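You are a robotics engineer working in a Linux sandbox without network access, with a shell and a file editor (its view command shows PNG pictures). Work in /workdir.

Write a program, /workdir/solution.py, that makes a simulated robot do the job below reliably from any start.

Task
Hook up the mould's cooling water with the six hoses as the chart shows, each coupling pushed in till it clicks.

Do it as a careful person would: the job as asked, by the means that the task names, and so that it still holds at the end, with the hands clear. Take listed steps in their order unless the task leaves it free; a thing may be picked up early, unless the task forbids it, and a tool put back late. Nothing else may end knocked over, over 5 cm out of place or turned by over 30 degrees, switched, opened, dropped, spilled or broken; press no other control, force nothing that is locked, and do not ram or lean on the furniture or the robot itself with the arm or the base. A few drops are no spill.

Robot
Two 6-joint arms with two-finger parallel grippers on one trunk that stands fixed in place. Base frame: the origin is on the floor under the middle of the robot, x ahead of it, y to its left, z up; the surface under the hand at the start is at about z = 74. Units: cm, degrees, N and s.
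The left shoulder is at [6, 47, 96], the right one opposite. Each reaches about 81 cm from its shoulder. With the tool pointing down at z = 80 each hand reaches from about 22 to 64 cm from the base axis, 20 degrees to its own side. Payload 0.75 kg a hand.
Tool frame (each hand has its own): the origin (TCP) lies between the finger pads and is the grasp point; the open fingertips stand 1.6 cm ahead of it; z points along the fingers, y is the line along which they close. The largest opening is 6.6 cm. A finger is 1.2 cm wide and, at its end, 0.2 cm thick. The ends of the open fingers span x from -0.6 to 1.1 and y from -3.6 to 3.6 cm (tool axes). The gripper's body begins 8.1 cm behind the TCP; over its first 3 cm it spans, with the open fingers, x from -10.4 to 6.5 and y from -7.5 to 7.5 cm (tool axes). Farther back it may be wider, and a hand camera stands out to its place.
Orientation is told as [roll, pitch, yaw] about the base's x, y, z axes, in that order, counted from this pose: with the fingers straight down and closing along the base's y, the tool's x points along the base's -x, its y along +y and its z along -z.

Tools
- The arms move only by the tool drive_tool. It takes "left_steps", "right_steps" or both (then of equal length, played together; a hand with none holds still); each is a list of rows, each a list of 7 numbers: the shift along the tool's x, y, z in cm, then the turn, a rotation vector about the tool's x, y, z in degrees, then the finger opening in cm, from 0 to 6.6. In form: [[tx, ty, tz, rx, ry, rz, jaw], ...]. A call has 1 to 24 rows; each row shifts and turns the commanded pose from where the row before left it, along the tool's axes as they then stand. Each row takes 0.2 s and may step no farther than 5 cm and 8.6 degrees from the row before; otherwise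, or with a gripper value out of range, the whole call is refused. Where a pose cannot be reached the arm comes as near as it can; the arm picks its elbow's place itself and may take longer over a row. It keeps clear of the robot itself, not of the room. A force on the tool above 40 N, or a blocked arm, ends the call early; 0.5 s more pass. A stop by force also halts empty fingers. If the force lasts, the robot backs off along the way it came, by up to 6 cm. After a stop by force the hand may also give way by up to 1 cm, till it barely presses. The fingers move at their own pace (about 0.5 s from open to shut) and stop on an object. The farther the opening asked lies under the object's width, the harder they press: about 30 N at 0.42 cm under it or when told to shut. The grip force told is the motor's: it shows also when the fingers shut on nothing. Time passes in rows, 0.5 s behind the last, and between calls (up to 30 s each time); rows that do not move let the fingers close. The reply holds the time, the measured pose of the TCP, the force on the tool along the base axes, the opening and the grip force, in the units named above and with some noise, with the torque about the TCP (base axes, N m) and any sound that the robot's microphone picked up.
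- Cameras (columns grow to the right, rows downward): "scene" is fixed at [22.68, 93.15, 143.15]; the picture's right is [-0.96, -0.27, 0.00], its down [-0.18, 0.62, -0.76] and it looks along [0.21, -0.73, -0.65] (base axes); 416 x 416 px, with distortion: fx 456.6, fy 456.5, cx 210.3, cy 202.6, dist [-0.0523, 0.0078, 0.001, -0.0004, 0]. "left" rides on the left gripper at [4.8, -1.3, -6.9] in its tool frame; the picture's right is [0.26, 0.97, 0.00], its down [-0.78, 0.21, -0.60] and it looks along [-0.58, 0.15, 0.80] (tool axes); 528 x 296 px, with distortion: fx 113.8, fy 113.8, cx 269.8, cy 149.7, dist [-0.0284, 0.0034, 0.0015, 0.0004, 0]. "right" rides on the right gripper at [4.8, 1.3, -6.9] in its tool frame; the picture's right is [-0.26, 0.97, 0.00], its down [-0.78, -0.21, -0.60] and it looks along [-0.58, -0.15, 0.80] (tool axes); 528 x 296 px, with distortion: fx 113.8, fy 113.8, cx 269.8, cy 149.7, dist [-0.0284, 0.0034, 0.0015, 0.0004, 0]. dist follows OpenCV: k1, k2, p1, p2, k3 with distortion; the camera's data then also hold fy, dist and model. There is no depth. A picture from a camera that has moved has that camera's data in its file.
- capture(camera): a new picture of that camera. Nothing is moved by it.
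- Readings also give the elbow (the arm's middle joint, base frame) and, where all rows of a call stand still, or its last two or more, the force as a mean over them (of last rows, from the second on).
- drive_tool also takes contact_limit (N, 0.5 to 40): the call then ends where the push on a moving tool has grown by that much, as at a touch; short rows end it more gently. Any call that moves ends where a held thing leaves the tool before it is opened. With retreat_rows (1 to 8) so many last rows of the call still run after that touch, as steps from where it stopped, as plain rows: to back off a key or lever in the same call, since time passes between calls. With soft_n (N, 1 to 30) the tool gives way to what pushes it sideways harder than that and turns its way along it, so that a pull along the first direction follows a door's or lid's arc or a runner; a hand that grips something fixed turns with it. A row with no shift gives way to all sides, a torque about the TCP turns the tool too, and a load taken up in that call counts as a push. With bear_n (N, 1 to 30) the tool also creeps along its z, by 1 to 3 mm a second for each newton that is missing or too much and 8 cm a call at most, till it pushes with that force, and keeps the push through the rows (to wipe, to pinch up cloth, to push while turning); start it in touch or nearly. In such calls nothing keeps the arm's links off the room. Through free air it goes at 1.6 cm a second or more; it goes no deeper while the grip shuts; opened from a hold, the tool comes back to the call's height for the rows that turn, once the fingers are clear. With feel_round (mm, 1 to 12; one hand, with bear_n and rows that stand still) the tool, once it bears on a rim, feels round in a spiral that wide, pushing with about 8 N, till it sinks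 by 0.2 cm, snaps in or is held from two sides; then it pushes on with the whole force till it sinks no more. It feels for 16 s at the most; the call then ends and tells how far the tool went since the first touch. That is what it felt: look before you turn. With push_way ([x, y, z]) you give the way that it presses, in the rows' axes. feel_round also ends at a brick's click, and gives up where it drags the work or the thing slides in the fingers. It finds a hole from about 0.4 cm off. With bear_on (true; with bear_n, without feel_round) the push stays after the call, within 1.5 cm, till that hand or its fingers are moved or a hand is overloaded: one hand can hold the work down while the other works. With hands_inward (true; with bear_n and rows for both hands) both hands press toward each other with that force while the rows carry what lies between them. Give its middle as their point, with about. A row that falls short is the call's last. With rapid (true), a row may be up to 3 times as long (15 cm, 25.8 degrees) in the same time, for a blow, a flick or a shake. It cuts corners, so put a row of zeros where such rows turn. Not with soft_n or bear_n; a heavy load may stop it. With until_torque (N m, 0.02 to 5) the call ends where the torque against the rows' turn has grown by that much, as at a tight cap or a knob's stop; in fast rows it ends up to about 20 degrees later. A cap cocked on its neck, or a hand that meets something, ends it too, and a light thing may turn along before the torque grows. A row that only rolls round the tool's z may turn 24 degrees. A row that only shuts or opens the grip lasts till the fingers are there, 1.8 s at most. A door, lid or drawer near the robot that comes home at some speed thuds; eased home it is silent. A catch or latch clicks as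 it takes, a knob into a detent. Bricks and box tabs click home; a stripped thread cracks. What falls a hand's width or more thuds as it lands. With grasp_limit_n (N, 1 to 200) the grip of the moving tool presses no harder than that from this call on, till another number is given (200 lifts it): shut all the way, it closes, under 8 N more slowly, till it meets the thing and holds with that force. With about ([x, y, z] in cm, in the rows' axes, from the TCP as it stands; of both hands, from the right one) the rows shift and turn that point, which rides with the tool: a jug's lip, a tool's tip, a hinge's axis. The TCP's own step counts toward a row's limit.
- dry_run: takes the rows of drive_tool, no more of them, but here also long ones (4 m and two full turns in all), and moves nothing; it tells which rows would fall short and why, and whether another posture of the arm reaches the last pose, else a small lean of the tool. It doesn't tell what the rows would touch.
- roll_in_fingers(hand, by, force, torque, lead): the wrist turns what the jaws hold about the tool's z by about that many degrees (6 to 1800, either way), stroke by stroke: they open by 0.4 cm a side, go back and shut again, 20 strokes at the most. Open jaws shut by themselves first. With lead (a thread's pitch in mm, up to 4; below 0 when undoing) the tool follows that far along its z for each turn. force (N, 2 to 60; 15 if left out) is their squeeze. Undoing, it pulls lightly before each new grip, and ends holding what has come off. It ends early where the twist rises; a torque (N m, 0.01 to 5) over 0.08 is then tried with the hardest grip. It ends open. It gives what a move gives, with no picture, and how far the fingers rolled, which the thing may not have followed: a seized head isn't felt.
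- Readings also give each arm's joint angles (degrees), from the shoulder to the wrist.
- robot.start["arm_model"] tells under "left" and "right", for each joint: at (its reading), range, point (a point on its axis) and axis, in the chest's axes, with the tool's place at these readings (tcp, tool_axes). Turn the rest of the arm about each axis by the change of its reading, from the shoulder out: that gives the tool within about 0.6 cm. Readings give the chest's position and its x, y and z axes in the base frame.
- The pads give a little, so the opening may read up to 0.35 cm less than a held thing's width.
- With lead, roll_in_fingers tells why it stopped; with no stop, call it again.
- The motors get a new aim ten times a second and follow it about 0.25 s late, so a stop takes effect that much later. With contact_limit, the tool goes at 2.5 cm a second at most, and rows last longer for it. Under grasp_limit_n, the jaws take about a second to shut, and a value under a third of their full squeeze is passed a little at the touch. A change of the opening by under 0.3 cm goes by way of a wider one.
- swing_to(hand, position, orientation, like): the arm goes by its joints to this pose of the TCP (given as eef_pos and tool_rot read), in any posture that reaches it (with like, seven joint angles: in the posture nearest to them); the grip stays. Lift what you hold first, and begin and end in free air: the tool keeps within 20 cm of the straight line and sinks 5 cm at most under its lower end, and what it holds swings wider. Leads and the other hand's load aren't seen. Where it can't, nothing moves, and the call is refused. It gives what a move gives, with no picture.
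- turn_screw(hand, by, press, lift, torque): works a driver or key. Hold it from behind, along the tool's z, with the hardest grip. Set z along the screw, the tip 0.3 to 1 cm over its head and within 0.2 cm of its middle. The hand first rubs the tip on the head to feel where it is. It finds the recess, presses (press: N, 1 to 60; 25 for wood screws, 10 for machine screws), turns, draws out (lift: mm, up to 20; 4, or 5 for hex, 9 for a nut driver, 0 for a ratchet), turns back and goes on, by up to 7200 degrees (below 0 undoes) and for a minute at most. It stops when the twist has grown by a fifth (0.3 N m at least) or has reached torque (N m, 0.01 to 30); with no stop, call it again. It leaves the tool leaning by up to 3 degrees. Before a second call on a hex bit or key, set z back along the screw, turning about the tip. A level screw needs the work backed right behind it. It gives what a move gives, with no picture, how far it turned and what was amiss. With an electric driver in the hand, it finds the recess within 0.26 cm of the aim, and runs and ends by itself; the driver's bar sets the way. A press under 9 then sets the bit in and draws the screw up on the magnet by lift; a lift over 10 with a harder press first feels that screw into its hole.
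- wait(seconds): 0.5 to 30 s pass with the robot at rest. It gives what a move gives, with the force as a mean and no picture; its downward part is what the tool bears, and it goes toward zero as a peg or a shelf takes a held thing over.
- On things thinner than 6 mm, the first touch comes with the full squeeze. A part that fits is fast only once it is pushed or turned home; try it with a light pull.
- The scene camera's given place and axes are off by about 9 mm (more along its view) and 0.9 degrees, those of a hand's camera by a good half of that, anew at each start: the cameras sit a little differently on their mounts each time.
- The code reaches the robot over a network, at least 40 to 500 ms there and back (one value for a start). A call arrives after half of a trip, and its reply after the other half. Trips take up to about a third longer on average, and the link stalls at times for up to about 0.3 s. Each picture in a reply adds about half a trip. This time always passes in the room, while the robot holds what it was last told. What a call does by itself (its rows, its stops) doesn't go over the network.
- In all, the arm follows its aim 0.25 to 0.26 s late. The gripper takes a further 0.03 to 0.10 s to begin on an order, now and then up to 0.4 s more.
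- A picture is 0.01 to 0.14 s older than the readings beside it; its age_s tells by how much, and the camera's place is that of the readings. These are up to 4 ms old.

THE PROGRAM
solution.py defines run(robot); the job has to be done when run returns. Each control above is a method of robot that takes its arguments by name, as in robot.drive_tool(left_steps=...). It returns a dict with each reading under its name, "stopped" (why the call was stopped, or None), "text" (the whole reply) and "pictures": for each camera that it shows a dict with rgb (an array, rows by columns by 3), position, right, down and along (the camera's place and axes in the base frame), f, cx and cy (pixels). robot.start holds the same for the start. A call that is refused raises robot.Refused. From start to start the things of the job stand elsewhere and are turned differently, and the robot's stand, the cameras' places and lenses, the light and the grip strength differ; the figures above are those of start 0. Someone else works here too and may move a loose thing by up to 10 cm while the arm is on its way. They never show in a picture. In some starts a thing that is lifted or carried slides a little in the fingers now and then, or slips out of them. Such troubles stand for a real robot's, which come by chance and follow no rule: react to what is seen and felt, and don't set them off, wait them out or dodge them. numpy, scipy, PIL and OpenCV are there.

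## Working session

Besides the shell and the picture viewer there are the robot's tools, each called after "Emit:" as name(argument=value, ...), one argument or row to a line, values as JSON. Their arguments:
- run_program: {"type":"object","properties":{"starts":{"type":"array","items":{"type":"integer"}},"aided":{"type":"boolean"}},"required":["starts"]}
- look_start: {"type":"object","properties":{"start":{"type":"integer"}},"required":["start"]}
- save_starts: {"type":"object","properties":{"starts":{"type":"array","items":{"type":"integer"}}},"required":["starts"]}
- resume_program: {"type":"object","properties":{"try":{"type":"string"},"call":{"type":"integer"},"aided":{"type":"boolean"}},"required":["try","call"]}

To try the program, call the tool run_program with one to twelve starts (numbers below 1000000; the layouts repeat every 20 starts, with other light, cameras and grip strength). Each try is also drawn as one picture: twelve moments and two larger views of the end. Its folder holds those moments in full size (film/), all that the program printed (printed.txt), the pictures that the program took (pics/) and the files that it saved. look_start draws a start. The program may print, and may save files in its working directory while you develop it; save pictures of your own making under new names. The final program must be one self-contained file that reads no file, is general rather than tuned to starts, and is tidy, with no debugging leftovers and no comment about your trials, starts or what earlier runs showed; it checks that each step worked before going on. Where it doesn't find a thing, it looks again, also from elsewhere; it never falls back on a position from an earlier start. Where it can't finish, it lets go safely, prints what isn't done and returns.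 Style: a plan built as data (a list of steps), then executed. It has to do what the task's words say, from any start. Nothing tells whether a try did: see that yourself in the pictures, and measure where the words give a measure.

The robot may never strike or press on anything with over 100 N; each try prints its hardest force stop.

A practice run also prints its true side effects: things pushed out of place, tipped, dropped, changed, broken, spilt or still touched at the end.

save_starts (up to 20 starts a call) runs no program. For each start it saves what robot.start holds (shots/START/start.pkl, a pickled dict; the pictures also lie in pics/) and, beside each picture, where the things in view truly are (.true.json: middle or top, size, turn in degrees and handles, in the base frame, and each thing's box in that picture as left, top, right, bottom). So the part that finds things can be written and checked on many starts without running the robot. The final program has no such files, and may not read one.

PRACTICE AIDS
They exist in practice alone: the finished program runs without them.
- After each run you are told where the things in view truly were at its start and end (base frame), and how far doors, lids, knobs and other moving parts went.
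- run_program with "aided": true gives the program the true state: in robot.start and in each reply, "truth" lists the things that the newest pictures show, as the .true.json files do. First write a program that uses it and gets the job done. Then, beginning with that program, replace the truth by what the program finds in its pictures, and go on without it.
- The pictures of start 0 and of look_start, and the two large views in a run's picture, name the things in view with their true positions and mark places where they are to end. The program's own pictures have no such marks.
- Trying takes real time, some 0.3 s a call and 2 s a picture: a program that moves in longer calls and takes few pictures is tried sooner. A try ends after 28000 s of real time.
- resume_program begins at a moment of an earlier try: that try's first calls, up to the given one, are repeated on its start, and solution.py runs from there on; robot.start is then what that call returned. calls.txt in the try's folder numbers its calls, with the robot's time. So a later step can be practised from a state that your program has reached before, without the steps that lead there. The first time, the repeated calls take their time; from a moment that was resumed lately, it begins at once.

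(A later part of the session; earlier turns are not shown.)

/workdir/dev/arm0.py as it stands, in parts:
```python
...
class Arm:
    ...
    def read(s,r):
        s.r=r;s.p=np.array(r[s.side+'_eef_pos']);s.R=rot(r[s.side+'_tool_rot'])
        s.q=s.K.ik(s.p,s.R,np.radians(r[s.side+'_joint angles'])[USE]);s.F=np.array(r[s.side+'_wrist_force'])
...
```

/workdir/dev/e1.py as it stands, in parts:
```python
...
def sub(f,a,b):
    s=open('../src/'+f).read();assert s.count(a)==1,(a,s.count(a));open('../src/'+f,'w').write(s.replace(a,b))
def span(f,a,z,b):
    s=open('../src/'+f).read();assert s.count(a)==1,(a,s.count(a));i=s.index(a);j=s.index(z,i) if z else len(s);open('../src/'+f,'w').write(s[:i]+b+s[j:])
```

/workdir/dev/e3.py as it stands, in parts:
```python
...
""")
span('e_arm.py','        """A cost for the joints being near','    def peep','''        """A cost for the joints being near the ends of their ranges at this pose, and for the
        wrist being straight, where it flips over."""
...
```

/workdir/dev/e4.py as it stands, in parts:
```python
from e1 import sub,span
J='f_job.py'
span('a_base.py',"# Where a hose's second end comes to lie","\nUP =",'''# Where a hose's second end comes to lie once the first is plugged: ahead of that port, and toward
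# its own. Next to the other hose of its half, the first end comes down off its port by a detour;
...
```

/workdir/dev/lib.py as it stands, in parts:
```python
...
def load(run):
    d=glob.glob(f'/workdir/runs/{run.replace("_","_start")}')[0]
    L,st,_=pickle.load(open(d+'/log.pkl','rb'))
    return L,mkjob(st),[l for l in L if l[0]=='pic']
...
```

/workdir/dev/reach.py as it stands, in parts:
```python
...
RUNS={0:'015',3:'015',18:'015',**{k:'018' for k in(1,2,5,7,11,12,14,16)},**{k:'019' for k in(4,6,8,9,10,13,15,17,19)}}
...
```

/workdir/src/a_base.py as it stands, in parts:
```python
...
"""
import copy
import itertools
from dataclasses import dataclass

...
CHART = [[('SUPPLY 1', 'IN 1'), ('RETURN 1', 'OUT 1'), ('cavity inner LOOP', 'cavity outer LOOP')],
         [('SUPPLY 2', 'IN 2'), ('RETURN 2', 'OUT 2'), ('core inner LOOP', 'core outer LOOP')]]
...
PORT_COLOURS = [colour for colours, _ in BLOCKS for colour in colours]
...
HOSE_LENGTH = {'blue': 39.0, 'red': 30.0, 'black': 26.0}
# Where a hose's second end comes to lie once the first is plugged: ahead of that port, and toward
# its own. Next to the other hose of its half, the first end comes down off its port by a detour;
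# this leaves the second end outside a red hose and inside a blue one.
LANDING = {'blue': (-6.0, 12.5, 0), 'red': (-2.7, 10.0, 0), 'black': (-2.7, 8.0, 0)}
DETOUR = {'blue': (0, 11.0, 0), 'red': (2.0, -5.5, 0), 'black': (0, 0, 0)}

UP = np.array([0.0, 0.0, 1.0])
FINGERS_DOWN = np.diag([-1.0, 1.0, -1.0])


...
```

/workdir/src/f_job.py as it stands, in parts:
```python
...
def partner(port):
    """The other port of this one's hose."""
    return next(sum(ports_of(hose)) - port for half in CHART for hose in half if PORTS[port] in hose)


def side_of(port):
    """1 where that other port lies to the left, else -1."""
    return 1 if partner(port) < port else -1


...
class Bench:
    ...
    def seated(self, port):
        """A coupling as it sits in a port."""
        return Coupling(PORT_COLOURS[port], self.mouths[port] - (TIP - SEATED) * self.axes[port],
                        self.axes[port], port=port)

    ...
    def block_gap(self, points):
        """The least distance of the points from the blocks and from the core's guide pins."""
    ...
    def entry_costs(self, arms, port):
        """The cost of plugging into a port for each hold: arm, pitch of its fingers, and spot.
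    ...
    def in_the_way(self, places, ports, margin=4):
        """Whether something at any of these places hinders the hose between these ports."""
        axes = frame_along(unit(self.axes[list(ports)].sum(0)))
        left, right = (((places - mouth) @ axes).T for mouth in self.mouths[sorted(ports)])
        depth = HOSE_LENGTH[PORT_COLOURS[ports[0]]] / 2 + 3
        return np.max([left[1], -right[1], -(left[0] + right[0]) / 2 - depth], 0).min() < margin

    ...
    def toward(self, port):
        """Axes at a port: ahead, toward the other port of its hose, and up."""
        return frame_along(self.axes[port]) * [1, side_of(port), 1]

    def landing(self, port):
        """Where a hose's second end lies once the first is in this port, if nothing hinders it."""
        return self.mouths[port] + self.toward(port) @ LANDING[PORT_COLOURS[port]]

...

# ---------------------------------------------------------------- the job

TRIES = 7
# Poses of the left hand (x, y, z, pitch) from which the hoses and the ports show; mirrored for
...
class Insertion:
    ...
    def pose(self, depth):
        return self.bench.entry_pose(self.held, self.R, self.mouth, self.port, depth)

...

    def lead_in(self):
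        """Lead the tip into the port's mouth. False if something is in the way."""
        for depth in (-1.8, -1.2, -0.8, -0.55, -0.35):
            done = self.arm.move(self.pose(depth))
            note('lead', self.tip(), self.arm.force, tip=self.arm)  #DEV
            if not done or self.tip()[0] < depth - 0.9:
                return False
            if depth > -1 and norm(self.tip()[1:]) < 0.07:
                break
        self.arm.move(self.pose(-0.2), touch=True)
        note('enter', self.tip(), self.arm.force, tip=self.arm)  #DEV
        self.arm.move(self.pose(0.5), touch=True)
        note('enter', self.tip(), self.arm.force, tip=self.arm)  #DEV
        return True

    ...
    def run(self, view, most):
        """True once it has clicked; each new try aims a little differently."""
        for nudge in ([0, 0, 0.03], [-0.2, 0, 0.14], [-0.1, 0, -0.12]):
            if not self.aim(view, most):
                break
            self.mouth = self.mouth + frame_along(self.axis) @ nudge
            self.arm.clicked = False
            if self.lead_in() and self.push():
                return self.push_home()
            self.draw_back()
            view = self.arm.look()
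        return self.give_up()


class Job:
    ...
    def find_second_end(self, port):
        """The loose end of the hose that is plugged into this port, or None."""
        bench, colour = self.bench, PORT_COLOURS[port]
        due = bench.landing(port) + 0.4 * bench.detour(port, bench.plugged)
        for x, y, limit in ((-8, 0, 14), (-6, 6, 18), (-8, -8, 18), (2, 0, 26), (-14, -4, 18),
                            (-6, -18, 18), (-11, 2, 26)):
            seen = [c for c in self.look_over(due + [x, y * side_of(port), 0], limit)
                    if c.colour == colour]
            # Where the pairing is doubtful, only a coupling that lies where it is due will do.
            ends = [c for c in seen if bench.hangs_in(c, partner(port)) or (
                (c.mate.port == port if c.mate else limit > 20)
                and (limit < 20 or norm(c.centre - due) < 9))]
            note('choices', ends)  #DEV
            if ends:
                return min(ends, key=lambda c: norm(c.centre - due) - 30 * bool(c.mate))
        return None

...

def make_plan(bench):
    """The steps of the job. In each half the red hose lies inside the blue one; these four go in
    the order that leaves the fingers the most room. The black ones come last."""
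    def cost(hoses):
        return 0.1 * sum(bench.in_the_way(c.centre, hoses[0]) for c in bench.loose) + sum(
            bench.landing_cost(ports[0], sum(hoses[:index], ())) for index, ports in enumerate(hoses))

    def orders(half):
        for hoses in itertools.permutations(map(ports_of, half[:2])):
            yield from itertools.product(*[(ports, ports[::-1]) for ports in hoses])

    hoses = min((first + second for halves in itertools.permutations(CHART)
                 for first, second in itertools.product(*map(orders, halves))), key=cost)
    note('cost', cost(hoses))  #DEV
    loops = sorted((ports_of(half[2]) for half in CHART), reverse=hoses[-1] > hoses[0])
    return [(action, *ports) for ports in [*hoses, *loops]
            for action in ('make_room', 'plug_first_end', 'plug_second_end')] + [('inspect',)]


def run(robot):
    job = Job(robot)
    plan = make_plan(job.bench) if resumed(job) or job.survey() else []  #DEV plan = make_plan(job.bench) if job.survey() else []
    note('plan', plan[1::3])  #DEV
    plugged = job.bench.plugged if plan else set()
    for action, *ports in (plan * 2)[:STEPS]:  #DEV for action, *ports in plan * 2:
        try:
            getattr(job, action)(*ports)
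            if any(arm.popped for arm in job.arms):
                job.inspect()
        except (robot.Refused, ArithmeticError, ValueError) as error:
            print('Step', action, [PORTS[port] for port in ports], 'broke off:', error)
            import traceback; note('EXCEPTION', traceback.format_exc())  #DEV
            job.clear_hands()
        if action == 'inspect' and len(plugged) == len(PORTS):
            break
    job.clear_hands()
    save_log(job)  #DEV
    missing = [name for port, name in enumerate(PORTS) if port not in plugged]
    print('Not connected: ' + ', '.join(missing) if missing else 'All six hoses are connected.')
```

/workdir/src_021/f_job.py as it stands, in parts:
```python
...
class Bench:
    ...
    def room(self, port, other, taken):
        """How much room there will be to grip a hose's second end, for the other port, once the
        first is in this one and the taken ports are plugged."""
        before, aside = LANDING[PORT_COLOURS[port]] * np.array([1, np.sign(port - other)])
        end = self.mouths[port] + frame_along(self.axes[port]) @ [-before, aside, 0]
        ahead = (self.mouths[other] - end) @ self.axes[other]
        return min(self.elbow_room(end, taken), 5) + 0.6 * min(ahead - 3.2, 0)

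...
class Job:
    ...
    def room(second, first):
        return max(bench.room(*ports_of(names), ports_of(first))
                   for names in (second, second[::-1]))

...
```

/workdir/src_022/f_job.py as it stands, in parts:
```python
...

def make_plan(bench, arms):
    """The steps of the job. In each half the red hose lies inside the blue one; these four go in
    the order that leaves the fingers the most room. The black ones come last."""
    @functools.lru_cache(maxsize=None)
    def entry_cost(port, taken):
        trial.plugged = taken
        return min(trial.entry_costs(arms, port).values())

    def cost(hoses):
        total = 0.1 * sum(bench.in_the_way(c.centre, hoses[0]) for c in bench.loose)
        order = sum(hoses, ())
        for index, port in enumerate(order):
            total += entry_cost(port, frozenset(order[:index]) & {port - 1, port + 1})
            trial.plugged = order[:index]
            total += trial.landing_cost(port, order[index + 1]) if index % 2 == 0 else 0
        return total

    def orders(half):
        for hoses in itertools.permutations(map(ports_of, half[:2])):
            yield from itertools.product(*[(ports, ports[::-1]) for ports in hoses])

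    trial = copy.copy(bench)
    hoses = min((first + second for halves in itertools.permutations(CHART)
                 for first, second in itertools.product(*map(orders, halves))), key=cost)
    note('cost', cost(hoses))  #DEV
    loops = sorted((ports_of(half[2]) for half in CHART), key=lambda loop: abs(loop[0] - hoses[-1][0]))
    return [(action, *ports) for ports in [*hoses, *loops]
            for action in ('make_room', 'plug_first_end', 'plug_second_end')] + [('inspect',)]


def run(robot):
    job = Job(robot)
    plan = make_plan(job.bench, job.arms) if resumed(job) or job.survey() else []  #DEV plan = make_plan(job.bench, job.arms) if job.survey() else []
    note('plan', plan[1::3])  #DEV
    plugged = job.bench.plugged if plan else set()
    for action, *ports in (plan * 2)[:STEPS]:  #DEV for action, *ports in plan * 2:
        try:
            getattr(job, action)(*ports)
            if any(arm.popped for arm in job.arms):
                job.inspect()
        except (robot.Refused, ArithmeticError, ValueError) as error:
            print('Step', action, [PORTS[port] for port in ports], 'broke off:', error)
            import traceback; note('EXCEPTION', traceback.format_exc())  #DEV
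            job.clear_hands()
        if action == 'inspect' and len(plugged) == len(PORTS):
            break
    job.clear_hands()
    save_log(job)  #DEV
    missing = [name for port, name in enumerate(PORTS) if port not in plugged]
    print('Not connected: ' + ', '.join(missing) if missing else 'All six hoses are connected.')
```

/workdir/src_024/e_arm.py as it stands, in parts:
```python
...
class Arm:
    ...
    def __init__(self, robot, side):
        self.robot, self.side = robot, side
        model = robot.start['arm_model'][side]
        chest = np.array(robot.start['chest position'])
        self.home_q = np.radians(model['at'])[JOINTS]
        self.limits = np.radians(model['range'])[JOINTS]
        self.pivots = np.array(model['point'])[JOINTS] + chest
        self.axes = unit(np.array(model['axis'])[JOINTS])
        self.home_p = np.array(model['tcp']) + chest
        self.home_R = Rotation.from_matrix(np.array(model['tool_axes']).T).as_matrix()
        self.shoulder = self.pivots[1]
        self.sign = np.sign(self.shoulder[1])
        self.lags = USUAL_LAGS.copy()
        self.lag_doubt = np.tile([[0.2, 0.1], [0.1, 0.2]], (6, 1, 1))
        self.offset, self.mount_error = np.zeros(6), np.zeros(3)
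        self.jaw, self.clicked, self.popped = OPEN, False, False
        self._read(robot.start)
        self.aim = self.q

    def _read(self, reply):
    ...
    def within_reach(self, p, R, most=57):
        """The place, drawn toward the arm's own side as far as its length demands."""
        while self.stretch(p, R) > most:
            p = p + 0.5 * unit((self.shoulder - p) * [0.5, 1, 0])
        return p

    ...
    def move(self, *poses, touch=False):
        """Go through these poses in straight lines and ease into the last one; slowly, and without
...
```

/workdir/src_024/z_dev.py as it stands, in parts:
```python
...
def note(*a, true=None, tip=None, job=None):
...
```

```bash
cd /workdir && cp -r src src_026 && cd dev && python3 sum.py 026_136 026_107 026_115 | cut -c1-150
```

```text
## 026_136
47 c24 p10 L1 >P l k0.0 p15
87 c43 p15 L1 >P r k0.0 p15
119 c59 p19 L2 >T r k1.0 p15
142 c72 p22 L1 >5 r k0.9 p15 t11 h12 h12 P23@1.7!
185 c101 p27 L1 >2 l k4.1 p15 r-28 h16 h16 P25@2.0 Xc126<stopped in row 1 (left hand): held> RG1.15 P23@1.7!
258 c147 p34 L2 >T l k0.0 p15
281 c160 p37 L1 >4 r k2.9 p20 t5 h5 h5 P19@2.9 Xc183<stopped in row 1 (right hand): hel> RG0.01 RG0.0 RG0.0 RG0.0 FAIL
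364 c217 p47 L1 >4 r k2.8 p20 s0.10 RG1.09 P23@1.9!
398 c242 p51 L1 >3 r k3.3 p35 r20 down[0.24, 0.16, 0.34] h38 h38?0.60,?0.62 P26@1.9 RG1.1 P26@1.5!
460 c289 p58 L2 >7 r k0.0 p15 t9 h15 h15 P23@1.4!
500 c316 p63 L1 >8 r k0.0 p15 Xc323<stopped in row 2 (right hand): for> h17 h16 P23@1.4!
544 c347 p69 L2 >6 r k0.0 p15 t12 h16 h16 P23@1.5!
587 c375 p74 L1 >9 r k3.6 p15 r6 w0.00 FAIL
612 c392 p80 L4 >9 r k6.9 p15 r28 k8.1 p20 r28 down[0.22, 0.4, 0.85] w0.74 Xc402<stopped in row 5 (right hand): hel> FAIL
643 c413 p87 L4 >9 r k8.5 p15 s-7.00 NO-near(p89) FAIL
663 c426 p93 L4 >9 r k8.5 p15 s-5.50 NO-near(p95) FAIL
674 c433 p96 L2 >10 r k0.8 p15 t8 h16 h16 P26@2.2!
719 c465 p101 L1 >11 r k1.4 p20 h24 h25 P23@1.2!
767 c497 p107 L2 >1 l k0.1 p15 t8 h12 h12 P25@1.4!
809 c525 p112 L1 >0 l k0.0 p15 h16 h16 P25@1.8! EMPTY 9 EMPTY 9
878 c567 p123 L4 >9 r NO-hover(p124) FAIL
893 c578 p128 L4 >9 r NO-hover(p129) FAIL
909 c589 p133 L4 >9 r NO-hover(p134) FAIL
925 c600 p138 L4 >9 r NO-hover(p139) FAIL EMPTY 9 EMPTY 9 L 0
## 026_107
56 c24 p10 L1 >P l k1.5 p30 r-12
98 c40 p14 L2 >3 l k0.2 p20 t9 h21 h21 P25@1.8 Xc62<stopped in row 1 (left hand): forc> P26@2.9 RG1.09 P19@1.3!
173 c80 p20 L1 >4 r k0.9 p25 r6 h25 h26 P25@3.1 Xc103<stopped in row 1 (right hand): hel> Xc109<stopped in row 3 (right hand): hel> RG0.0 RG1.12 P23@1
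261 c130 p28 L2 >T l k0.0 p15
290 c143 p31 L1 >5 r k3.5 p25 r28 t13 h23 h24 P19@1.4 Xc165<stopped in row 1 (right hand): hel> P23@3.2 Xc166<stopped in row 1 (right hand): hel> RG1.
373 c184 p37 L1 >2 r k9.1 p25 s-7.00 NO-near(p39) FAIL
400 c193 p40 L1 >2 r k9.2 p25 r6 s-7.00 NO-near(p42) FAIL
427 c202 p43 L1 >2 r k9.4 p25 r6 s-7.00 NO-near(p45) FAIL
454 c211 p46 L1 >2 r k9.1 p25 s-7.00 NO-near(p48) FAIL
475 c219 p49 L1 >P r k0.0 p15
513 c235 p53 L2 >8 r k0.0 p15 t9 h17 h18 P23@1.5!
560 c261 p58 L1 >7 r k0.1 p15 h16 h17 P26@2.3!
618 c294 p64 L2 >6 r k0.1 p20 t13 h21 h21 P25@2.0 RG1.1 P19@1.5!
701 c340 p73 L4 >9 r NO-hover(p74) FAIL
725 c351 p78 L4 >9 r NO-hover(p79) FAIL
749 c362 p83 L4 >9 r NO-hover(p84) FAIL
772 c373 p88 L4 >9 r NO-hover(p89) FAIL
784 c378 p90 L2 >10 r k0.0 p15 t8 h15 h15 P25@2.1 RG1.14 P14@1.3!
851 c416 p96 L1 >11 r k0.9 p20 h19 h19 P26@2.1!
947 c468 p112 L4 >1 l k0.8 p15 t8 h14 h14 P25@2.1 RG1.1 P19@1.4!
1014 c506 p118 L1 >0 l k0.0 p15 h16 h15 P25@1.8! EMPTY 9 EMPTY 2 EMPTY 9 EMPTY 2
1089 c543 p126 L1 >2 r k9.7 p25 r6 s-7.00 NO-near(p128) FAIL
1117 c552 p129 L1 >2 r k9.3 p25 s-7.00 NO-near(p131) FAIL
1145 c561 p132 L1 >2 r k9.7 p25 r6 s-7.00 NO-near(p134) FAIL
1172 c570 p135 L1 >2 r k9.9 p25 s-7.00 NO-near(p137) FAIL
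1206 c584 p141 L4 >9 r NO-hover(p142) FAIL
1228 c595 p146 L4 >9 r NO-hover(p147) FAIL
1251 c606 p151 L4 >9 r NO-hover(p152) FAIL
1272 c617 p156 L4 >9 r NO-hover(p157) FAIL EMPTY 9 EMPTY 2 EMPTY 9 EMPTY 2 L 0
## 026_115
51 c25 p10 L1 >P l k0.0 p15
83 c41 p14 L2 >4 l k0.1 p15 t9 h15 h16 P25@1.2!
125 c69 p19 L1 >3 l k0.0 p15 h16 h17 P25@1.2!
169 c99 p25 L2 >5 l k0.3 p20 t12 h23 h23 P23@1.2!
220 c130 p31 L2 >2 l k13.8 p5 r-28 Xc137<stopped in row 7 (left hand): forc> down[-0.22, -0.59, 1.78] w0.00 FAIL
241 c142 p34 L1 >2 l k15.4 p30 s-7.00 NO-near(p36) FAIL
253 c149 p37 L1 >2 l k13.7 p30 s-7.00 NO-near(p39) FAIL
266 c156 p40 L1 >2 l k15.2 p30 s-7.00 NO-near(p42) FAIL
287 c166 p44 L1 >P r k0.0 p15
320 c184 p49 L2 >6 r k0.2 p20 t10 h21 h21 P19@1.4!
370 c216 p56 L3 >9 r k1.1 p20 h20 h21 P25@1.4!
414 c247 p62 L2 >8 r k0.0 p15 t4 h17 h17 P23@1.3!
460 c276 p67 L1 >7 r k0.3 p15 r6 h19 h19 P23@1.4!
498 c303 p72 L2 >10 r k0.1 p10 t8 h12 h12 P23@1.5!
543 c332 p77 L1 >11 r k1.1 p20 h20 h19 P26@1.5!
587 c363 p82 L2 >1 l k0.0 p15 t8 h15 h15 P23@1.4!
629 c391 p87 L1 >0 l k0.7 p10 h8 h9 P23@1.4! EMPTY 2 EMPTY 2
687 c425 p95 L1 >2 l k12.4 p20 s-7.00 NO-near(p97) FAIL
699 c432 p98 L1 >2 l NO-hover(p99) FAIL
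709 c437 p100 L1 >2 l k12.9 p30 s-7.00 NO-near(p102) FAIL
720 c444 p103 L1 >2 l k12.6 p30 s-7.00 NO-near(p105) FAIL EMPTY 2 EMPTY 2 L 0
```

```bash
cd /workdir && cat src/d_coupling.py; cd dev; python3 drag.py 3,4,7,8 026_122 026_101 026_103 026_105 026_106 026_110 026_112 026_114 023_44 023_69 023_47
```

```text
# ---------------------------------------------------------------- couplings and hoses

@dataclass(eq=False)
class Coupling:
    """mate is the coupling at the other end of its hose. If that hose lies in a flat U, side tells
    where the mate lies: 1 to the left, -1 to the right. port is the one it sits in."""
    colour: str
    centre: np.ndarray
    axis: np.ndarray
    found: float = 1.0
    mate: object = None
    side: int = 0
    port: object = None

    def ends(self):
        return [self, self.mate] if self.mate else [self]

    def at(self, along):
        """Points on its axis."""
        return self.centre + np.multiply.outer(along, self.axis)

    def seen_from(self, p, R):
        """The same coupling in the axes of a tool with this pose."""
        return Coupling(self.colour, (self.centre - p) @ R, self.axis @ R, self.found)


# Spots on and beside a coupling (along it, aside, toward the eye) and how much each counts.
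BRASS_SPOTS = np.array([(1.2, 0, 0.9, 0.1), (1.2, 0.5, 0.7, 0.08), (1.2, -0.5, 0.7, 0.08),
                        (2.5, 0, 0.35, 0.1), (2.7, 1.1, 0, -0.05), (2.7, -1.1, 0, -0.05),
                        (4.2, 0, 0, -0.05), (0.1, 0, 0.85, -0.1)])
COLOUR_SPOTS = np.array(
    [(s, y, z, 0.055) for s in (-1.4, -0.5, 0.3) for y, z in ((-0.5, 0.7), (0, 0.85), (0.5, 0.7))]
    + [(-3.6, 0, 0.45, 0.08), (-4.3, 0, 0.45, 0.065), (-2.3, 0, 0.58, -0.13),
       (-2.6, 0, 0.58, -0.13)]
    + [(s, y * sign, 0, -0.035) for s, y in ((-0.3, 1.3), (-1.3, 1.3), (-3, 1), (-4, 0.95))
       for sign in (-1, 1)])


def likeness(view, colour, centres, axes):
    """How much the picture looks like a coupling at each of these poses, up to 1."""
    side = unit(np.cross(view.p - centres, axes))
    frames = np.stack([axes, side, np.cross(axes, side)], 1)
    score = 0
    for name, spots in (('brass', BRASS_SPOTS), (colour, COLOUR_SPOTS)):
        image = view.share[name] * view.free
        score = score + view.sample(image, centres[:, None] + spots[:, :3] @ frames) @ spots[:, 3]
    return score


def part_hit(eye, points):
    """The part of a coupling that the ray from the eye through each point meets first, or -1."""
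    start, end, radius = np.array([part[:3] for part in PARTS]).T
    start[0] -= 3
    ray = points - eye + 1e-9
    a, b = (ray[:, 1:] ** 2).sum(1)[:, None], (ray[:, 1:] @ eye[1:])[:, None]
    root = np.sqrt(np.maximum(b * b - a * (eye[1:] @ eye[1:] - radius ** 2), 0))
    ends = np.stack([(start - eye[0]) / ray[:, :1], (end - eye[0]) / ray[:, :1]])
    enter = np.maximum((-b - root) / a, ends.min(0))
    hit = enter < np.minimum((-b + root) / a, ends.max(0))
    return np.where(hit.any(1), np.where(hit, enter, np.inf).argmin(1), -1)


def coupling_outline(colour, eye):
    """The borders of a coupling's coloured and brass parts as they show from the eye."""
    toward = np.arctan2(eye[2], eye[1])
    rows = []
    for start, end, radius, _ in PARTS:
        rim = np.arccos(min(radius / norm(eye[1:]), 1))
        rows += [(s, radius, toward + a, 1) for s in np.arange(start + 0.15, end - 0.1, 0.25)
                 for a in (-rim, rim)]
        rows += [(s, radius, toward + a, 0) for s in (start, end)
                 for a in np.linspace(0, 2 * np.pi, int(radius * 40), endpoint=False)]
    s, radius, angle, straight = np.array(rows).T
    points = np.c_[s, radius * np.cos(angle), radius * np.sin(angle)]
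    tangents = np.c_[straight, (straight - 1) * np.sin(angle), (1 - straight) * np.cos(angle)]
    normals = unit(np.cross(tangents, points - eye))
    tints = np.array([TINT.get(colour if part[3] == 'colour' else part[3], (0, 0, 0))
                      for part in PARTS] + [(0, 0, 0)])
    change = [tints[part_hit(eye, points - gap * normals)]
              - tints[part_hit(eye, points + gap * normals)] for gap in (0.004, 0.15)]
    keep = change[0].any(1) & (change[0] == change[1]).all(1)
    return points[keep], normals[keep], change[0][keep]


def fit_coupling(views, coupling, spread=(1, 1, 1, 0.1, 15, 15), R=None):
    R = frame_along(coupling.axis) if R is None else R
    p, R, found = fit_outline(views, lambda eye: coupling_outline(coupling.colour, eye),
                              coupling.centre, R, spread)
    return Coupling(coupling.colour, p, R[:, 0], found)


def fit_loose(view, coupling):
    """Fit a loose coupling to a view; it cannot lie lower than on the bench."""
    new = fit_coupling([view], coupling)
    if new.centre[2] < LYING_Z - 0.6:
        new.centre, ahead = view.on_level(new.at([0, 1]) - view.p, LYING_Z - 0.1)
        new.axis = unit(ahead - new.centre)
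    return new


def find_couplings(view, colours, around, within):
    """The couplings of these colours near a place, found from their brass collars."""
    rows, columns = np.nonzero(view.share['brass'] * view.free > 0.3)
    seeds = view.on_level(view.ray(np.c_[columns, rows]), LYING_Z + 0.8)
    seeds = np.unique(np.round(seeds[norm(seeds[:, :2] - around[:2]) < within] / 0.4), axis=0) * 0.4
    if not len(seeds):
        return []
    rays = unit(seeds[::len(seeds) // 450 + 1] - view.p)

    def poses(rays, height, yaw, rise):
        axes = heading(yaw, rise)
        facing = unit(np.cross(axes, np.cross(axes, rays)))
        return view.on_level(rays, LYING_Z + 0.8 + height) - 1.2 * axes - 0.9 * facing, axes

    coarse = grid(range(len(rays)), (0, 4.5), np.radians(np.arange(0, 360, 12)))
    seed = coarse[:, 0].astype(int)
    centres, axes = poses(rays[seed], coarse[:, 1], coarse[:, 2], 0)
    fine = grid((0, 1.5, 3.3, 5.5, 8), np.radians(np.arange(-18, 19, 6)),
                np.radians((-35, -15, 0, 15, 35, 55)))
    guesses = []
    for colour in colours:
        score = likeness(view, colour, centres, axes)
        while score.max() > 0.38:
            best = score.argmax()
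            ray = rays[seed[best]]
            score[norm(rays[seed] - ray) * norm(centres[best] - view.p) < 1.2] = 0
            tries = poses(ray, fine[:, 0], coarse[best, 2] + fine[:, 1], fine[:, 2])
            fit = likeness(view, colour, *tries) - 0.008 * fine[:, 0] - 0.08 * abs(fine[:, 2])
            guesses.append((fit.max(), colour, tries[0][fit.argmax()], tries[1][fit.argmax()]))
    couplings = []
    for score, colour, centre, axis in sorted(guesses, key=lambda guess: -guess[0]):
        new = fit_loose(view, Coupling(colour, centre, axis))
        score = max(score, likeness(view, colour, new.centre[None], new.axis[None])[0])
        new.like = score  #DEV
        if new.found + score > 0.95 and not any(in_line(view, new, old) for old in couplings):
            couplings.append(new)
    return couplings


def in_line(view, one, other, within=1.1):
    """Whether the collars of two couplings show at the same place in the view."""
    first, second = (c.centre + 1.2 * c.axis - view.p for c in (one, other))
    return norm(np.cross(first, unit(second))) < within


def follow_hose(view, start, ends):
    """Follow the hose from a coupling. For each of the ends: how badly the picture agrees with
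    a hose that leads there, and by how much that hose turns to the left on its way."""
    def tail(coupling):
        near, far = view.on_level(coupling.centre - np.outer([3.6, 4.6], coupling.axis) - view.p,
                                  LYING_Z)
        return near, np.arctan2(*(far - near)[1::-1])

    image = np.where(view.free > 0, np.minimum(1.3 * view.share[start.colour], 1), 0.7)
    image = image.astype(np.float32)
    stride, length = 0.8, HOSE_LENGTH[start.colour] - 1.2
    bends = np.array([-0.45, -0.3, -0.2, -0.11, -0.04, 0, 0.04, 0.11, 0.2, 0.3, 0.45])
    place, first_yaw = tail(start)
    places, yaws, costs = place[None], np.array([first_yaw]), np.zeros(1)
    goals = [tail(end) for end in ends]
    best = [(np.inf, 0.0)] * len(ends)
    for gone in np.arange(stride, 1.3 * length, stride):
        yaws = (yaws[:, None] + bends).ravel()
        places = np.repeat(places, len(bends), axis=0) + stride * heading(yaws)
        costs = (costs[:, None] + 4 * bends ** 2).ravel() + 1 - view.sample(image, places)
        for i, (goal, yaw) in enumerate(goals):
            total = (costs + 3 * norm(places - goal) ** 2 + 8 * (1 + np.cos(yaws - yaw))
                     + ((gone / length - 1) / 0.12) ** 2)
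            best[i] = min(best[i], (total.min(), yaws[total.argmin()] - first_yaw))
        order = costs.argsort()
        cells = np.round(np.c_[places[:, :2] / 0.25, yaws / 0.08]) @ [1e6, 1e3, 1]
        keep = order[np.sort(np.unique(cells[order], return_index=True)[1])[:700]]
        places, yaws, costs = places[keep], yaws[keep], costs[keep]
    return best


def pair_up(doubt, ends, limit):
    """The pairing of the ends with the least doubt in all: that doubt, and each end's mate."""
    if not ends:
        return 0, {}
    total, mates = pair_up(doubt, ends[1:], limit)
    best = total + limit / 2, mates
    for other in ends[1:]:
        if doubt[ends[0], other] < limit:
            total, mates = pair_up(doubt, tuple(end for end in ends[1:] if end != other), limit)
            if total + doubt[ends[0], other] < best[0]:
                best = total + doubt[ends[0], other], {**mates, ends[0]: other, other: ends[0]}
    return best


def find_mates(view, ends, limit):
    """Tell couplings of one colour which of them share a hose, and how that lies."""
    links = np.array([follow_hose(view, end, ends) for end in ends])
    doubt = np.minimum(links[..., 0], links[..., 0].T)
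    note('doubt', ends, doubt, links[..., 1])  #DEV
    for one, other in pair_up(doubt, tuple(range(len(ends))), limit)[1].items():
        end, mate = ends[one], ends[other]
        curl = cheapest([links[other, one], links[one, other] * [1, -1]])[1]
        _, left, up = (mate.centre - end.centre) @ frame_along(unit(end.axis + mate.axis))
        flat = 2.2 < abs(curl) < 3.6 and left * np.sign(curl) > max(4.8, 2 * abs(up))
        end.mate, end.side = mate, int(np.sign(curl)) if flat else 0


def find_held(view, tool_p, tool_R, colour):
    """The coupling between the fingers, in the tool's axes."""
    tries = grid(np.arange(-3.3, 1.7, 0.15), np.arange(0.3, 1.9, 0.15),
                 np.radians(np.arange(-40, 55, 5)))
    axes = np.c_[-np.cos(tries[:, 2]), 0 * tries[:, 2], np.sin(tries[:, 2])]
    centres = np.outer(tries[:, 1], UP) + [0.3, 0, 0] - tries[:, :1] * axes
    centres, axes = tool_p + centres @ tool_R.T, axes @ tool_R.T
    view = copy.copy(view)
    view.free = np.ones_like(view.free)
    score = likeness(view, colour, centres, axes)
    fits = []
    for _ in range(4):
        best = score.argmax()
        R = np.c_[axes[best], tool_R[:, 1], np.cross(axes[best], tool_R[:, 1])]
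        fits.append(fit_coupling([view], Coupling(colour, centres[best], axes[best]),
                                 (0.6, 0.1, 0.6, 0.1, 15, 2), R))
        score[(abs(tries - tries[best]) < (0.35, 0.35, 0.2)).all(1)] = -1
    return max(fits, key=lambda fit: fit.found).seen_from(tool_p, tool_R)


def spot_costs(view, coupling):
    """What speaks against each spot for the fingers: hoses that lie beside it or cross over it."""
    def covered(colours, *spread):
        points = grid(SPOTS, (-1, 1), *spread)
        local = np.c_[points[:, 0] + points[:, 2], points[:, 1] * points[:, 3], points[:, 4]]
        things = np.max([view.share[colour] for colour in colours], axis=0) * view.free
        seen = view.sample(things, coupling.centre + local @ frame_along(coupling.axis).T)
        return (seen > 0.88).reshape(len(SPOTS), 2, -1).mean(2)

    beside = covered(HOSE_LENGTH, (-0.5, 0, 0.5), (1.35, 1.7), (0.3, 0.8))
    over = covered({'blue', 'red'} - {coupling.colour}, np.arange(-2, 5) * 0.4, (0.2, 0.8), [0.8])
    costs = 16 * beside.min(1) + 3 * beside.sum(1) + 6 * over.sum(1)
    return {spot: SPOTS[spot] + cost for spot, cost in zip(SPOTS, costs)}


026_122 4 roll 6>0 m(-6.2 0.8|-7.1 9.1) m(0.0 0.0|-1.3 9.5)
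026_122 7 roll 0>-0 m(-4.8 -0.2|-4.7 3.6) m(0.0 0.0|-0.1 7.3)
026_101 7 roll 0>4 m(-5.5 -0.3|-5.1 4.5) m(0.0 0.0|-0.7 7.5)
026_101 3 roll 0>0 m(-5.4 0.4|-5.0 4.4) m(0.0 0.0|-0.8 7.7)
026_103 4 roll -0>-3 m(-4.8 -3.5|-5.0 3.0) m(0.0 0.0|-0.7 7.1)
026_103 7 roll 12>-0 m(-5.8 -1.0|-5.6 3.6) m(0.0 0.0|-0.9 6.3)
026_105 4 roll -6>0 m(-5.1 -1.1|-4.6 2.9) m(0.0 0.0|-0.2 6.4)
026_105 8 roll 1>-0 m(-5.1 1.0|-4.6 4.5) m(0.0 0.0|-2.9 6.8)
026_106 7 roll 0>4 m(-5.4 -0.2|-4.9 3.8) m(0.0 0.0|-0.9 7.3)
026_106 4 roll -0>-4 m(-6.0 -1.1|-5.5 2.7) m(0.0 0.0|-0.3 7.2)
026_110 7 roll 0>-0 m(-6.5 -0.4|-7.3 7.9) m(0.0 0.0|-1.2 9.0)
026_110 3 roll 0>-24 m(-5.9 0.5|-5.9 6.1) m(0.0 0.0|-0.8 8.4)
026_112 3 roll -0>-12 m(-5.8 0.8|-5.4 5.5) m(0.0 0.0|-0.7 8.2)
026_112 7 roll 0>-0 m(-5.0 3.0|-4.7 -3.8) m(0.0 0.0|-0.1 6.6)
026_114 8 roll 1>0 m(-5.8 0.8|-5.1 4.2) m(0.0 0.0|-0.8 7.9)
026_114 3 roll -1>-4 m(-5.2 0.5|-4.7 4.7) m(0.0 0.0|-0.5 8.0)
023_44 4 roll -0>-28 m(-4.4 -3.3|-4.3 2.1) m(0.0 0.0|-0.5 7.0)
023_44 7 roll 1>-8 m(-5.9 -0.7|-5.6 3.6) m(0.0 0.0|-3.1 7.5)
023_69 8 roll 0>-0 m(-5.4 0.8|-5.2 5.5) m(0.0 0.0|-1.2 8.5)
023_69 3 roll -0>0 m(-6.2 0.3|-5.6 3.7) m(0.0 0.0|-2.2 8.0)
023_47 3 roll -0>-8 m(-6.0 0.5|-5.3 5.2) m(0.0 0.0|-0.8 8.1)
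023_47 8 roll 0>-0 m(-5.4 0.8|-5.1 4.6) m(0.0 0.0|-0.9 8.0)
```

```bash
cd /workdir && grep -E "^5(0|1)[0-9] " runs/026_start136/notes.txt | cut -c1-330 | tail -12; grep -E "^(29|3[0-9])[0-9] " runs/026_start136/notes.txt | grep -v doubt | cut -c1-250
```

```text
500 c316 p63 grasp 0.09 right 15 0 -0.70
505 c318 p64 hover d(55.18 -30.30 75.13 y-10 r-4 f0.93) TRUE u(55.60 -29.90 74.90 y-9 r0 f1.00)
505 c318 p64 grasp 0.03 15 0 spot -0.70
507 c320 p65 near d(55.38 -30.36 74.98 y-10 r-2 f0.92) TRUE u(55.60 -29.90 74.90 y-9 r0 f1.00)
510 c322 p65 down [-0.2   0.01 -0.16] [-1.5  0.2  7. ]
511 c323 p65 EXTRA stopped in row 2 (right hand): the force on the tool passed its limit at 40 N (the readings are from after the stop); the commanded pose is now the measured one ['stopped in row 2 (right hand): the force on the tool passed its limit at 40 N (the readings are from after the stop); the commanded pose is now the 
512 c324 p65 width 1.69 [-4.  -2.7  1.4] 23.10
516 c326 p66 held [-0.59 -0.05  0.9 ] [-0.79 16.98] 0.78 d(55.00 -26.47 77.90 y-27 r-1 f1.00) TRUE u(55.30 -26.10 77.70 y-25 r1 f1.00)
516 c326 p66 port [0.14 0.   0.18] 1.00 [ 61.22 -30.85  78.31]
516 c326 p66 entry 0.10 4.53
518 c328 p67 held [-0.65 -0.08  1.07] [-0.38 16.13] 0.79 d(56.41 -27.19 77.80 y-23 r1 f1.00) TRUE u(56.60 -26.80 77.70 y-21 r2 f1.00)
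518 c328 p67 port [0.09 0.   0.17] 1.00 [ 61.22 -30.83  78.29]
292 c163 p38 hover d(38.09 -10.03 75.35 y-19 r-14 f0.55) TRUE u(38.80 -9.90 74.90 y-11 r0 f1.00)
292 c163 p38 grasp 2.91 20 0 spot -0.70
294 c165 p39 near d(38.12 -10.09 75.40 y-20 r-16 f0.47) TRUE u(38.80 -9.90 74.90 y-11 r0 f1.00)
299 c168 p39 down [0.1  0.02 0.28] [-0.8 -2.1  6.8]
300 c169 p39 width 1.66 [-3.6 -4.9  0.8] 22.50
306 c172 p40 trails [(array([ 1.93,  5.06, -3.78]), d(51.66 -2.86 75.12 y-6 r-9 f0.64))] [0. 0. 1. 1. 1. 1.]
306 c172 p40 held [-0.92 -0.1   1.76] [0.55 4.68] 0.82 d(51.13 -7.86 77.53 y-2 r14 f1.00) TRUE u(51.00 -7.40 77.60 y1 r15 f1.00)
306 c172 p40 port [0.06 0.   0.1 ] 1.00 [58.07 -9.2  78.25]
306 c172 p40 entry 0.78 4.50
309 c174 p41 held [-0.88 -0.06  1.73] [0.16 5.04] 0.78 d(52.24 -7.52 78.82 y-1 r-0 f1.00) TRUE u(52.20 -7.10 78.90 y0 r0 f1.00)
309 c174 p41 port [0.04 0.   0.08] 1.00 [58.01 -9.21 78.24]
311 c175 p41 lead [-1.8   0.08  0.01] [1.5 1.6 2.1] w1.66 TIP [56.2 -8.7 78.4] y0 r0
312 c176 p41 lead [-1.24  0.07  0.04] [-10.4  -6.7   0.7] w1.66 TIP [56.7 -8.7 78.4] y0 r0
314 c177 p41 lead [-0.77  0.02  0.03] [-10.9  -7.4   2.6] w1.66 TIP [57.2 -8.7 78.4] y0 r0
315 c178 p41 enter [-0.13 -0.   -0.08] [-11.7  -7.5   0.8] w1.66 TIP [57.8 -8.7 78.3] y0 r0
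316 c179 p41 enter [ 0.34  0.06 -0.21] [-2.8 -1.6  2.7] w1.66 TIP [58.3 -8.7 78.2] y0 r0
317 c180 p41 push 7 [ 0.79  0.1  -0.3 ] [ 4.9  8.2 -1.2] False w1.63 TIP [58.7  -8.65 78.16] y1 r3
318 c181 p41 push 14 [ 1.02 -0.02  0.19] [-23.3  -7.2  -1.6] False w1.63 TIP [58.9  -8.8  78.24] y0 r-3
319 c182 p41 push 19 [ 2.9  -1.41  0.84] [-14.2  -6.7   1.4] False w0.0 TIP [ 53.4  -12.7   78.25] y178 r1
320 c183 p41 EXTRA stopped in row 1 (right hand): the held thing left the tool; the commanded pose is now the measured one ['stopped in row 1 (right hand): the held thing left the tool; the commanded pose is now the measured one']
324 c186 p42 hanging d(56.01 -9.19 78.27 y-0 r2 f1.00) d(55.75 -9.19 78.18 y-1 r3 f0.68) TRUE u(55.90 -8.70 78.00 y2 r4 f1.00)
329 c189 p42 regrip [ 8.6  4.3 -0.9] [ 0.19 -0.05  0.98] w0.01 TIP [58.89 -8.65 78.26] y-1 r5
333 c193 p43 hanging d(56.01 -9.19 78.27 y-0 r2 f1.00) d(55.72 -9.18 78.15 y-1 r3 f0.60) TRUE u(55.80 -8.70 78.00 y1 r4 f1.00)
338 c196 p43 regrip [6.6 3.3 1.5] [ 0.19 -0.09  0.71] w0.0 TIP [58.77 -8.65 78.22] y-1 r8
342 c200 p44 hanging d(56.01 -9.19 78.27 y-0 r2 f1.00) d(55.58 -9.15 78.18 y-1 r3 f0.52) TRUE u(55.80 -8.70 77.90 y1 r5 f1.00)
347 c203 p44 regrip [ 0.3 -0.8  0.6] [ 0.1  -0.09  0.61] w0.0 TIP [58.77 -8.6  78.22] y-2 r8
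351 c207 p45 hanging d(56.01 -9.19 78.27 y-0 r2 f1.00) d(55.43 -9.09 78.17 y-1 r3 f0.44) TRUE u(55.70 -8.60 77.90 y0 r7 f1.00)
355 c210 p45 regrip [ 2.1  0.1 -0.4] [ 0.16 -0.06  0.56] w0.0 TIP [58.66 -8.71 78.27] y-4 r9
358 c212 p45 released [ 0.   0.3 -1.1] w2.51 TIP [58.66 -8.7  78.27] y-2 r9
358 c212 p45 FAILED 4
364 c217 p47 choices [d(41.50 -29.28 74.62 y-11 r-0 f0.88), d(57.02 -9.22 76.23 y-4 r13 f0.71), d(40.15 -35.84 74.68 y-10 r-1 f0.78)] d(56.79 -9.18 76.32 y-4 r13 f0.72) d(53.65 0.79 74.91 y13 r-5 f0.71) 1
364 c217 p47 === plug 4 d(56.79 -9.18 76.32 y-4 r13 f0.72)
364 c217 p47 grasp 1.82 right 25 -6 -0.70
369 c219 p48 hover d(55.71 -9.02 77.81 y-4 r8 f0.76) TRUE u(55.70 -8.60 77.80 y-2 r9 f1.00)
369 c219 p48 grasp 2.77 20 0 spot 0.10
371 c221 p49 near d(55.68 -9.00 77.87 y-4 r8 f0.78) TRUE u(55.70 -8.60 77.80 y-2 r9 f1.00)
375 c223 p49 down [ 0.07 -0.05  0.1 ] [-8.8 -7.4  2.8]
376 c224 p49 width 1.68 [ 1.8  1.4 -0.6] 23.10
381 c228 p50 hanging d(55.65 -9.19 78.28 y-0 r2 f1.00) d(55.33 -9.08 78.10 y-2 r8 f0.43) TRUE u(55.70 -8.70 77.80 y0 r8 f1.00)
386 c231 p50 regrip [2.2 1.6 0.3] [-0.09 -0.12 -0.03] w1.09 TIP [58.67 -8.6  78.22] y2 r8
387 c232 p50 push 7 [ 0.75 -0.01 -0.  ] [-14.4  -9.2   1.7] False w1.09 TIP [58.69 -8.7  78.21] y2 r4
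388 c233 p50 push 14 [ 0.82  0.01 -0.03] [-15.7  -4.8   1.8] False w1.09 TIP [58.79 -8.7  78.21] y2 r4
388 c234 p50 push 19 [1.3  0.01 0.36] [-21.8  -8.4   0.1] False w1.17 TIP [58.9  -8.65 78.2 ] y1 r0
389 c235 p50 push 23 [1.95 0.05 0.46] [-26.1  -6.6   1.3] True w1.11 TIP [59.4  -8.65 78.2 ] y1 r0
390 c236 p50 push 23 [2.01 0.14 0.27] [-29.4 -13.5   5.8] True w1.11 TIP [59.4  -8.7  78.25] y0 r1
394 c239 p50 released [-6.9 -7.8 -0.9] w2.54 TIP [59.4  -8.7  78.25] y0 r1
398 c242 p51 choices [d(53.70 0.74 75.01 y16 r-6 f0.66)]
398 c242 p51 === plug 3 d(53.70 0.74 75.01 y16 r-6 f0.66)
398 c242 p51 grasp 3.75 right 35 20 -0.70
```

```bash
cd /workdir/dev && cat > e5.py <<'E'
from e1 import sub,span
sub('e_arm.py','''                self.aim = self.q
                return False''','''                self.aim, self.lag_doubt = self.q, self.lag_doubt + 0.2
                return False''')
sub('a_base.py','import copy\n','import copy\nimport functools\n')
span('a_base.py',"# Where a hose's second end comes to lie","\nUP =",'''# Where a hose's second end comes to lie once the first is plugged: ahead of that port, and toward
# its own. If the other hose of that half is there already, it has to lie outside a red one and
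# inside a blue one. So the first end comes down by a detour and sweeps aside before it goes in;
# of this, friction keeps the second end shifted by a little.
LANDING = {'blue': (-5.0, 11.6, 0), 'red': (-2.7, 9.5, 0), 'black': (-2.7, 8.0, 0)}
DETOUR = {'blue': 10.0, 'red': -5.5, 'black': 0.0}
SWEEP = {'blue': 4.0, 'red': -8.0, 'black': 0.0}
SHIFT = {'blue': 1.2, 'red': -3.2, 'black': 0.0}
''')
span('f_job.py','''    def landing(self, port):''','''

# ---------------------------------------------------------------- the job''','''    def aside(self, port, taken, distances):
        """A step toward a hose's second port; none unless its half's other hose is plugged."""
        distance = distances[PORT_COLOURS[port]]
        neighbour = port - side_of(port) * np.sign(distance)
        return self.toward(port)[:, 1] * distance * (neighbour in taken)

    def landing(self, port, taken=()):
        """Where a hose's second end lies once the first is in this port, if no block hinders it."""
        return (self.mouths[port] + self.toward(port) @ LANDING[PORT_COLOURS[port]]
                + self.aside(port, taken, SHIFT))

    def lack_of_room(self, port, end, taken):
        """How much room the fingers lack, between the taken ports, to grip that second end here.
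        A hose bulges outward, so more is needed outside it."""
        other, side, lacks = partner(port), side_of(port), [0]
        for way, needed in ((1, 5.5), (-1, 4.5)):
            if other + way * side in taken:
                stub = self.seated(other + way * side)
                lacks.append(needed - way * side * (end - stub.centre) @ np.cross(UP, stub.axis))
        return max(lacks)

    def detour(self, port, taken):
        """Where off its port a hose's first end comes down, so that the second one, which hangs
        from it, comes to lie clear of the blocks and the taken ports."""
        detour = self.aside(port, taken, DETOUR)
        while self.block_gap(self.landing(port) + detour) < 0:
            detour = detour - self.axes[port]
        return detour

    def sweep(self, port, taken):
        """The first end's sweep, where the second end is short of room without it."""
        lack = self.lack_of_room(port, self.landing(port), taken)
        return self.aside(port, taken, SWEEP) * (lack > 1.5)

    def landing_cost(self, port, taken):
        """A cost for beginning a hose at this port; a block pushes the second end aside."""
        end, other = self.landing(port, taken), partner(port)
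        push = max(1 - (self.mouths[other] - end) @ self.axes[other], 0)
        return self.lack_of_room(port, end + push * self.toward(port)[:, 1], taken) + 0.5 * push

    def open_spot(self, port):
        """Where to lay down the coupling for this port so that it can be taken again."""
        first = partner(port)
        if first not in self.plugged:
            return self.mouths[port] - 9 * self.axes[port]
        shifts = np.outer(np.linspace(0, 2, 9), self.aside(first, self.plugged, SHIFT))
        place = min(self.landing(first) - self.axes[first] + shifts,
                    key=lambda place: self.lack_of_room(first, place, self.plugged))
        while self.block_gap(place) < 4:
            place = place - 0.5 * self.axes[first]
        return place
''')
sub('f_job.py','due = bench.landing(port) + 0.4 * bench.detour(port, bench.plugged)','due = bench.landing(port, bench.plugged)')
sub('f_job.py','''    def lead_in(self):
        """Lead the tip into the port's mouth. False if something is in the way."""
        for depth in (-1.8, -1.2''','''    def sweep(self):
        """Draw the hose's second end to where it can be gripped."""
        p, R = self.pose(-1.6)
        aside = self.bench.sweep(self.port, self.bench.plugged)
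        if partner(self.port) in self.bench.plugged or not aside.any():
            return True
        far = self.arm.within_reach(p + 4.5 * UP + aside, R, 59)
        note('SWEEP', far - p)  #DEV
        return (self.arm.move((p + 2.6 * UP, R), (far, R))
                and self.arm.move((p + 2.6 * UP, R), self.pose(-2)))

    def lead_in(self):
        """Lead the tip into the port's mouth. False if something is in the way."""
        for depth in (-1.7, -1.2''')
sub('f_job.py','if self.lead_in() and self.push():','if self.sweep() and self.lead_in() and self.push():')
span('f_job.py','def make_plan(bench):','''    def orders(half):''','''def make_plan(bench, arms):
    """The steps of the job. In each half the red hose lies inside the blue one; these four go in
    the order that leaves the hands the most room. The black ones come last."""
    @functools.cache
    def entry_cost(port, neighbours):
        later = copy.copy(bench)
        later.plugged = neighbours
        return min(later.entry_costs(arms, port).values())

    def cost(hoses):
        ports = sum(hoses, ())
        return (0.1 * sum(bench.in_the_way(c.centre, hoses[0]) for c in bench.loose)
                + sum(bench.landing_cost(ports[i], ports[:i]) for i in range(0, len(ports), 2))
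                + 0.4 * sum(entry_cost(port, frozenset(ports[:i]) & {port - 1, port + 1})
                            for i, port in enumerate(ports)))

''')
s=open('../src/f_job.py').read().replace('make_plan(job.bench)','make_plan(job.bench, job.arms)');open('../src/f_job.py','w').write(s)
E
python3 e5.py && cat > plans.py <<'E'
from reach import *
import io,contextlib
for k in ([int(a) for a in sys.argv[1:]] or sorted(RUNS)):
    L,job,P=load(f'{RUNS[k]}_{k}');b=job.bench;b.plugged=set();b.loose=[];t=time.time()
    with contextlib.redirect_stdout(io.StringIO()): plan=make_plan(b,job.arms)
    s=f'{k:2d} {time.time()-t:.0f}s'
    for _,p,o in plan[1:12:3]:
        s+=f' | L{b.landing_cost(p,b.plugged):.1f}'+' S'*int(b.sweep(p,b.plugged).any())+(lambda d:f' d{d:.0f}' if d<-.5 else '')(b.detour(p,b.plugged)@b.axes[p])+f' {p}>{o}'
        b.plugged|={p,o}
    s=s.ljust(72)
    for half in CHART:
        B,R=map(ports_of,half[:2])
        s+=' | BF %.1f'%min(b.landing_cost(p,B) for p in R)+' RF %.1f'%min(b.landing_cost(p,R) for p in B)
    print(s,flush=True)
E
(python3 plans.py 0 1 2 3 4 5 6 7 8 9 > /tmp/a & python3 plans.py 10 11 12 13 14 15 16 17 18 19 > /tmp/b; wait); cat /tmp/a /tmp/b
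```

```text
 0 22s | L0.0 5>2 | L0.0 S 4>3 | L0.0 6>9 | L0.9 S 7>8                   | BF 0.0 RF 4.6 | BF 0.9 RF 1.8
 1 22s | L0.0 5>2 | L0.0 3>4 | L0.0 6>9 | L0.0 7>8                       | BF 0.0 RF 5.9 | BF 0.0 RF 7.2
 2 18s | L0.0 4>3 | L2.2 S 5>2 | L0.0 6>9 | L0.0 S 7>8                   | BF 0.7 RF 2.2 | BF 0.0 RF 3.6
 3 14s | L0.0 5>2 | L0.0 S 4>3 | L0.0 6>9 | L0.0 7>8                     | BF 0.0 RF 4.7 | BF 0.0 RF 6.0
 4 18s | L0.0 5>2 | L0.0 S 4>3 | L0.0 6>9 | L0.9 S 8>7                   | BF 0.0 RF 4.2 | BF 0.9 RF 2.6
 5 20s | L0.0 5>2 | L0.0 4>3 | L0.0 6>9 | L0.0 S 7>8                     | BF 0.0 RF 6.8 | BF 0.0 RF 4.3
 6 21s | L0.0 5>2 | L0.0 S 4>3 | L0.0 6>9 | L0.0 S 7>8                   | BF 0.0 RF 5.0 | BF 0.0 RF 4.2
 7 19s | L0.0 2>5 | L0.0 S 3>4 | L0.0 9>6 | L0.3 S 8>7                   | BF 0.0 RF 3.8 | BF 0.3 RF 3.1
 8 14s | L0.0 5>2 | L0.0 S 4>3 | L0.0 6>9 | L0.6 S 8>7                   | BF 0.0 RF 4.9 | BF 0.6 RF 2.8
 9 12s | L0.0 5>2 | L0.8 S 3>4 | L0.0 9>6 | L0.0 8>7                     | BF 0.8 RF 2.4 | BF 0.0 RF 5.9
10 16s | L0.0 5>2 | L0.0 S 4>3 | L0.0 6>9 | L0.0 S 7>8                   | BF 0.0 RF 4.9 | BF 0.0 RF 3.6
11 18s | L0.0 2>5 | L0.0 3>4 | L0.0 6>9 | L0.0 7>8                       | BF 0.0 RF 4.8 | BF 0.0 RF 7.1
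12 16s | L0.0 5>2 | L0.0 S 3>4 | L0.0 6>9 | L0.0 7>8                     | BF 0.0 RF 4.6 | BF 0.0 RF 6.3
13 22s | L0.0 5>2 | L0.0 S 4>3 | L0.0 7>8 | L0.0 6>9                     | BF 0.0 RF 2.9 | BF 2.8 RF 0.0
14 15s | L0.0 5>2 | L0.0 3>4 | L0.0 6>9 | L0.0 S 8>7                     | BF 0.0 RF 5.5 | BF 0.0 RF 4.3
15 16s | L0.0 5>2 | L0.0 S 4>3 | L0.0 6>9 | L0.0 S 8>7                   | BF 0.0 RF 3.8 | BF 0.0 RF 4.6
16 14s | L0.0 5>2 | L0.0 4>3 | L0.0 6>9 | L0.5 S 7>8                     | BF 0.0 RF 5.6 | BF 0.5 RF 2.2
17 19s | L0.0 4>3 | L0.9 S 5>2 | L0.0 6>9 | L0.0 S 7>8                   | BF 2.0 RF 0.9 | BF 0.0 RF 3.7
18 15s | L0.0 2>5 | L0.0 S 3>4 | L0.0 6>9 | L0.0 S 7>8                   | BF 0.0 RF 4.4 | BF 0.0 RF 4.2
19 15s | L0.0 5>2 | L0.0 S 3>4 | L0.0 7>8 | L0.0 6>9                     | BF 0.0 RF 2.9 | BF 3.7 RF 0.0
```

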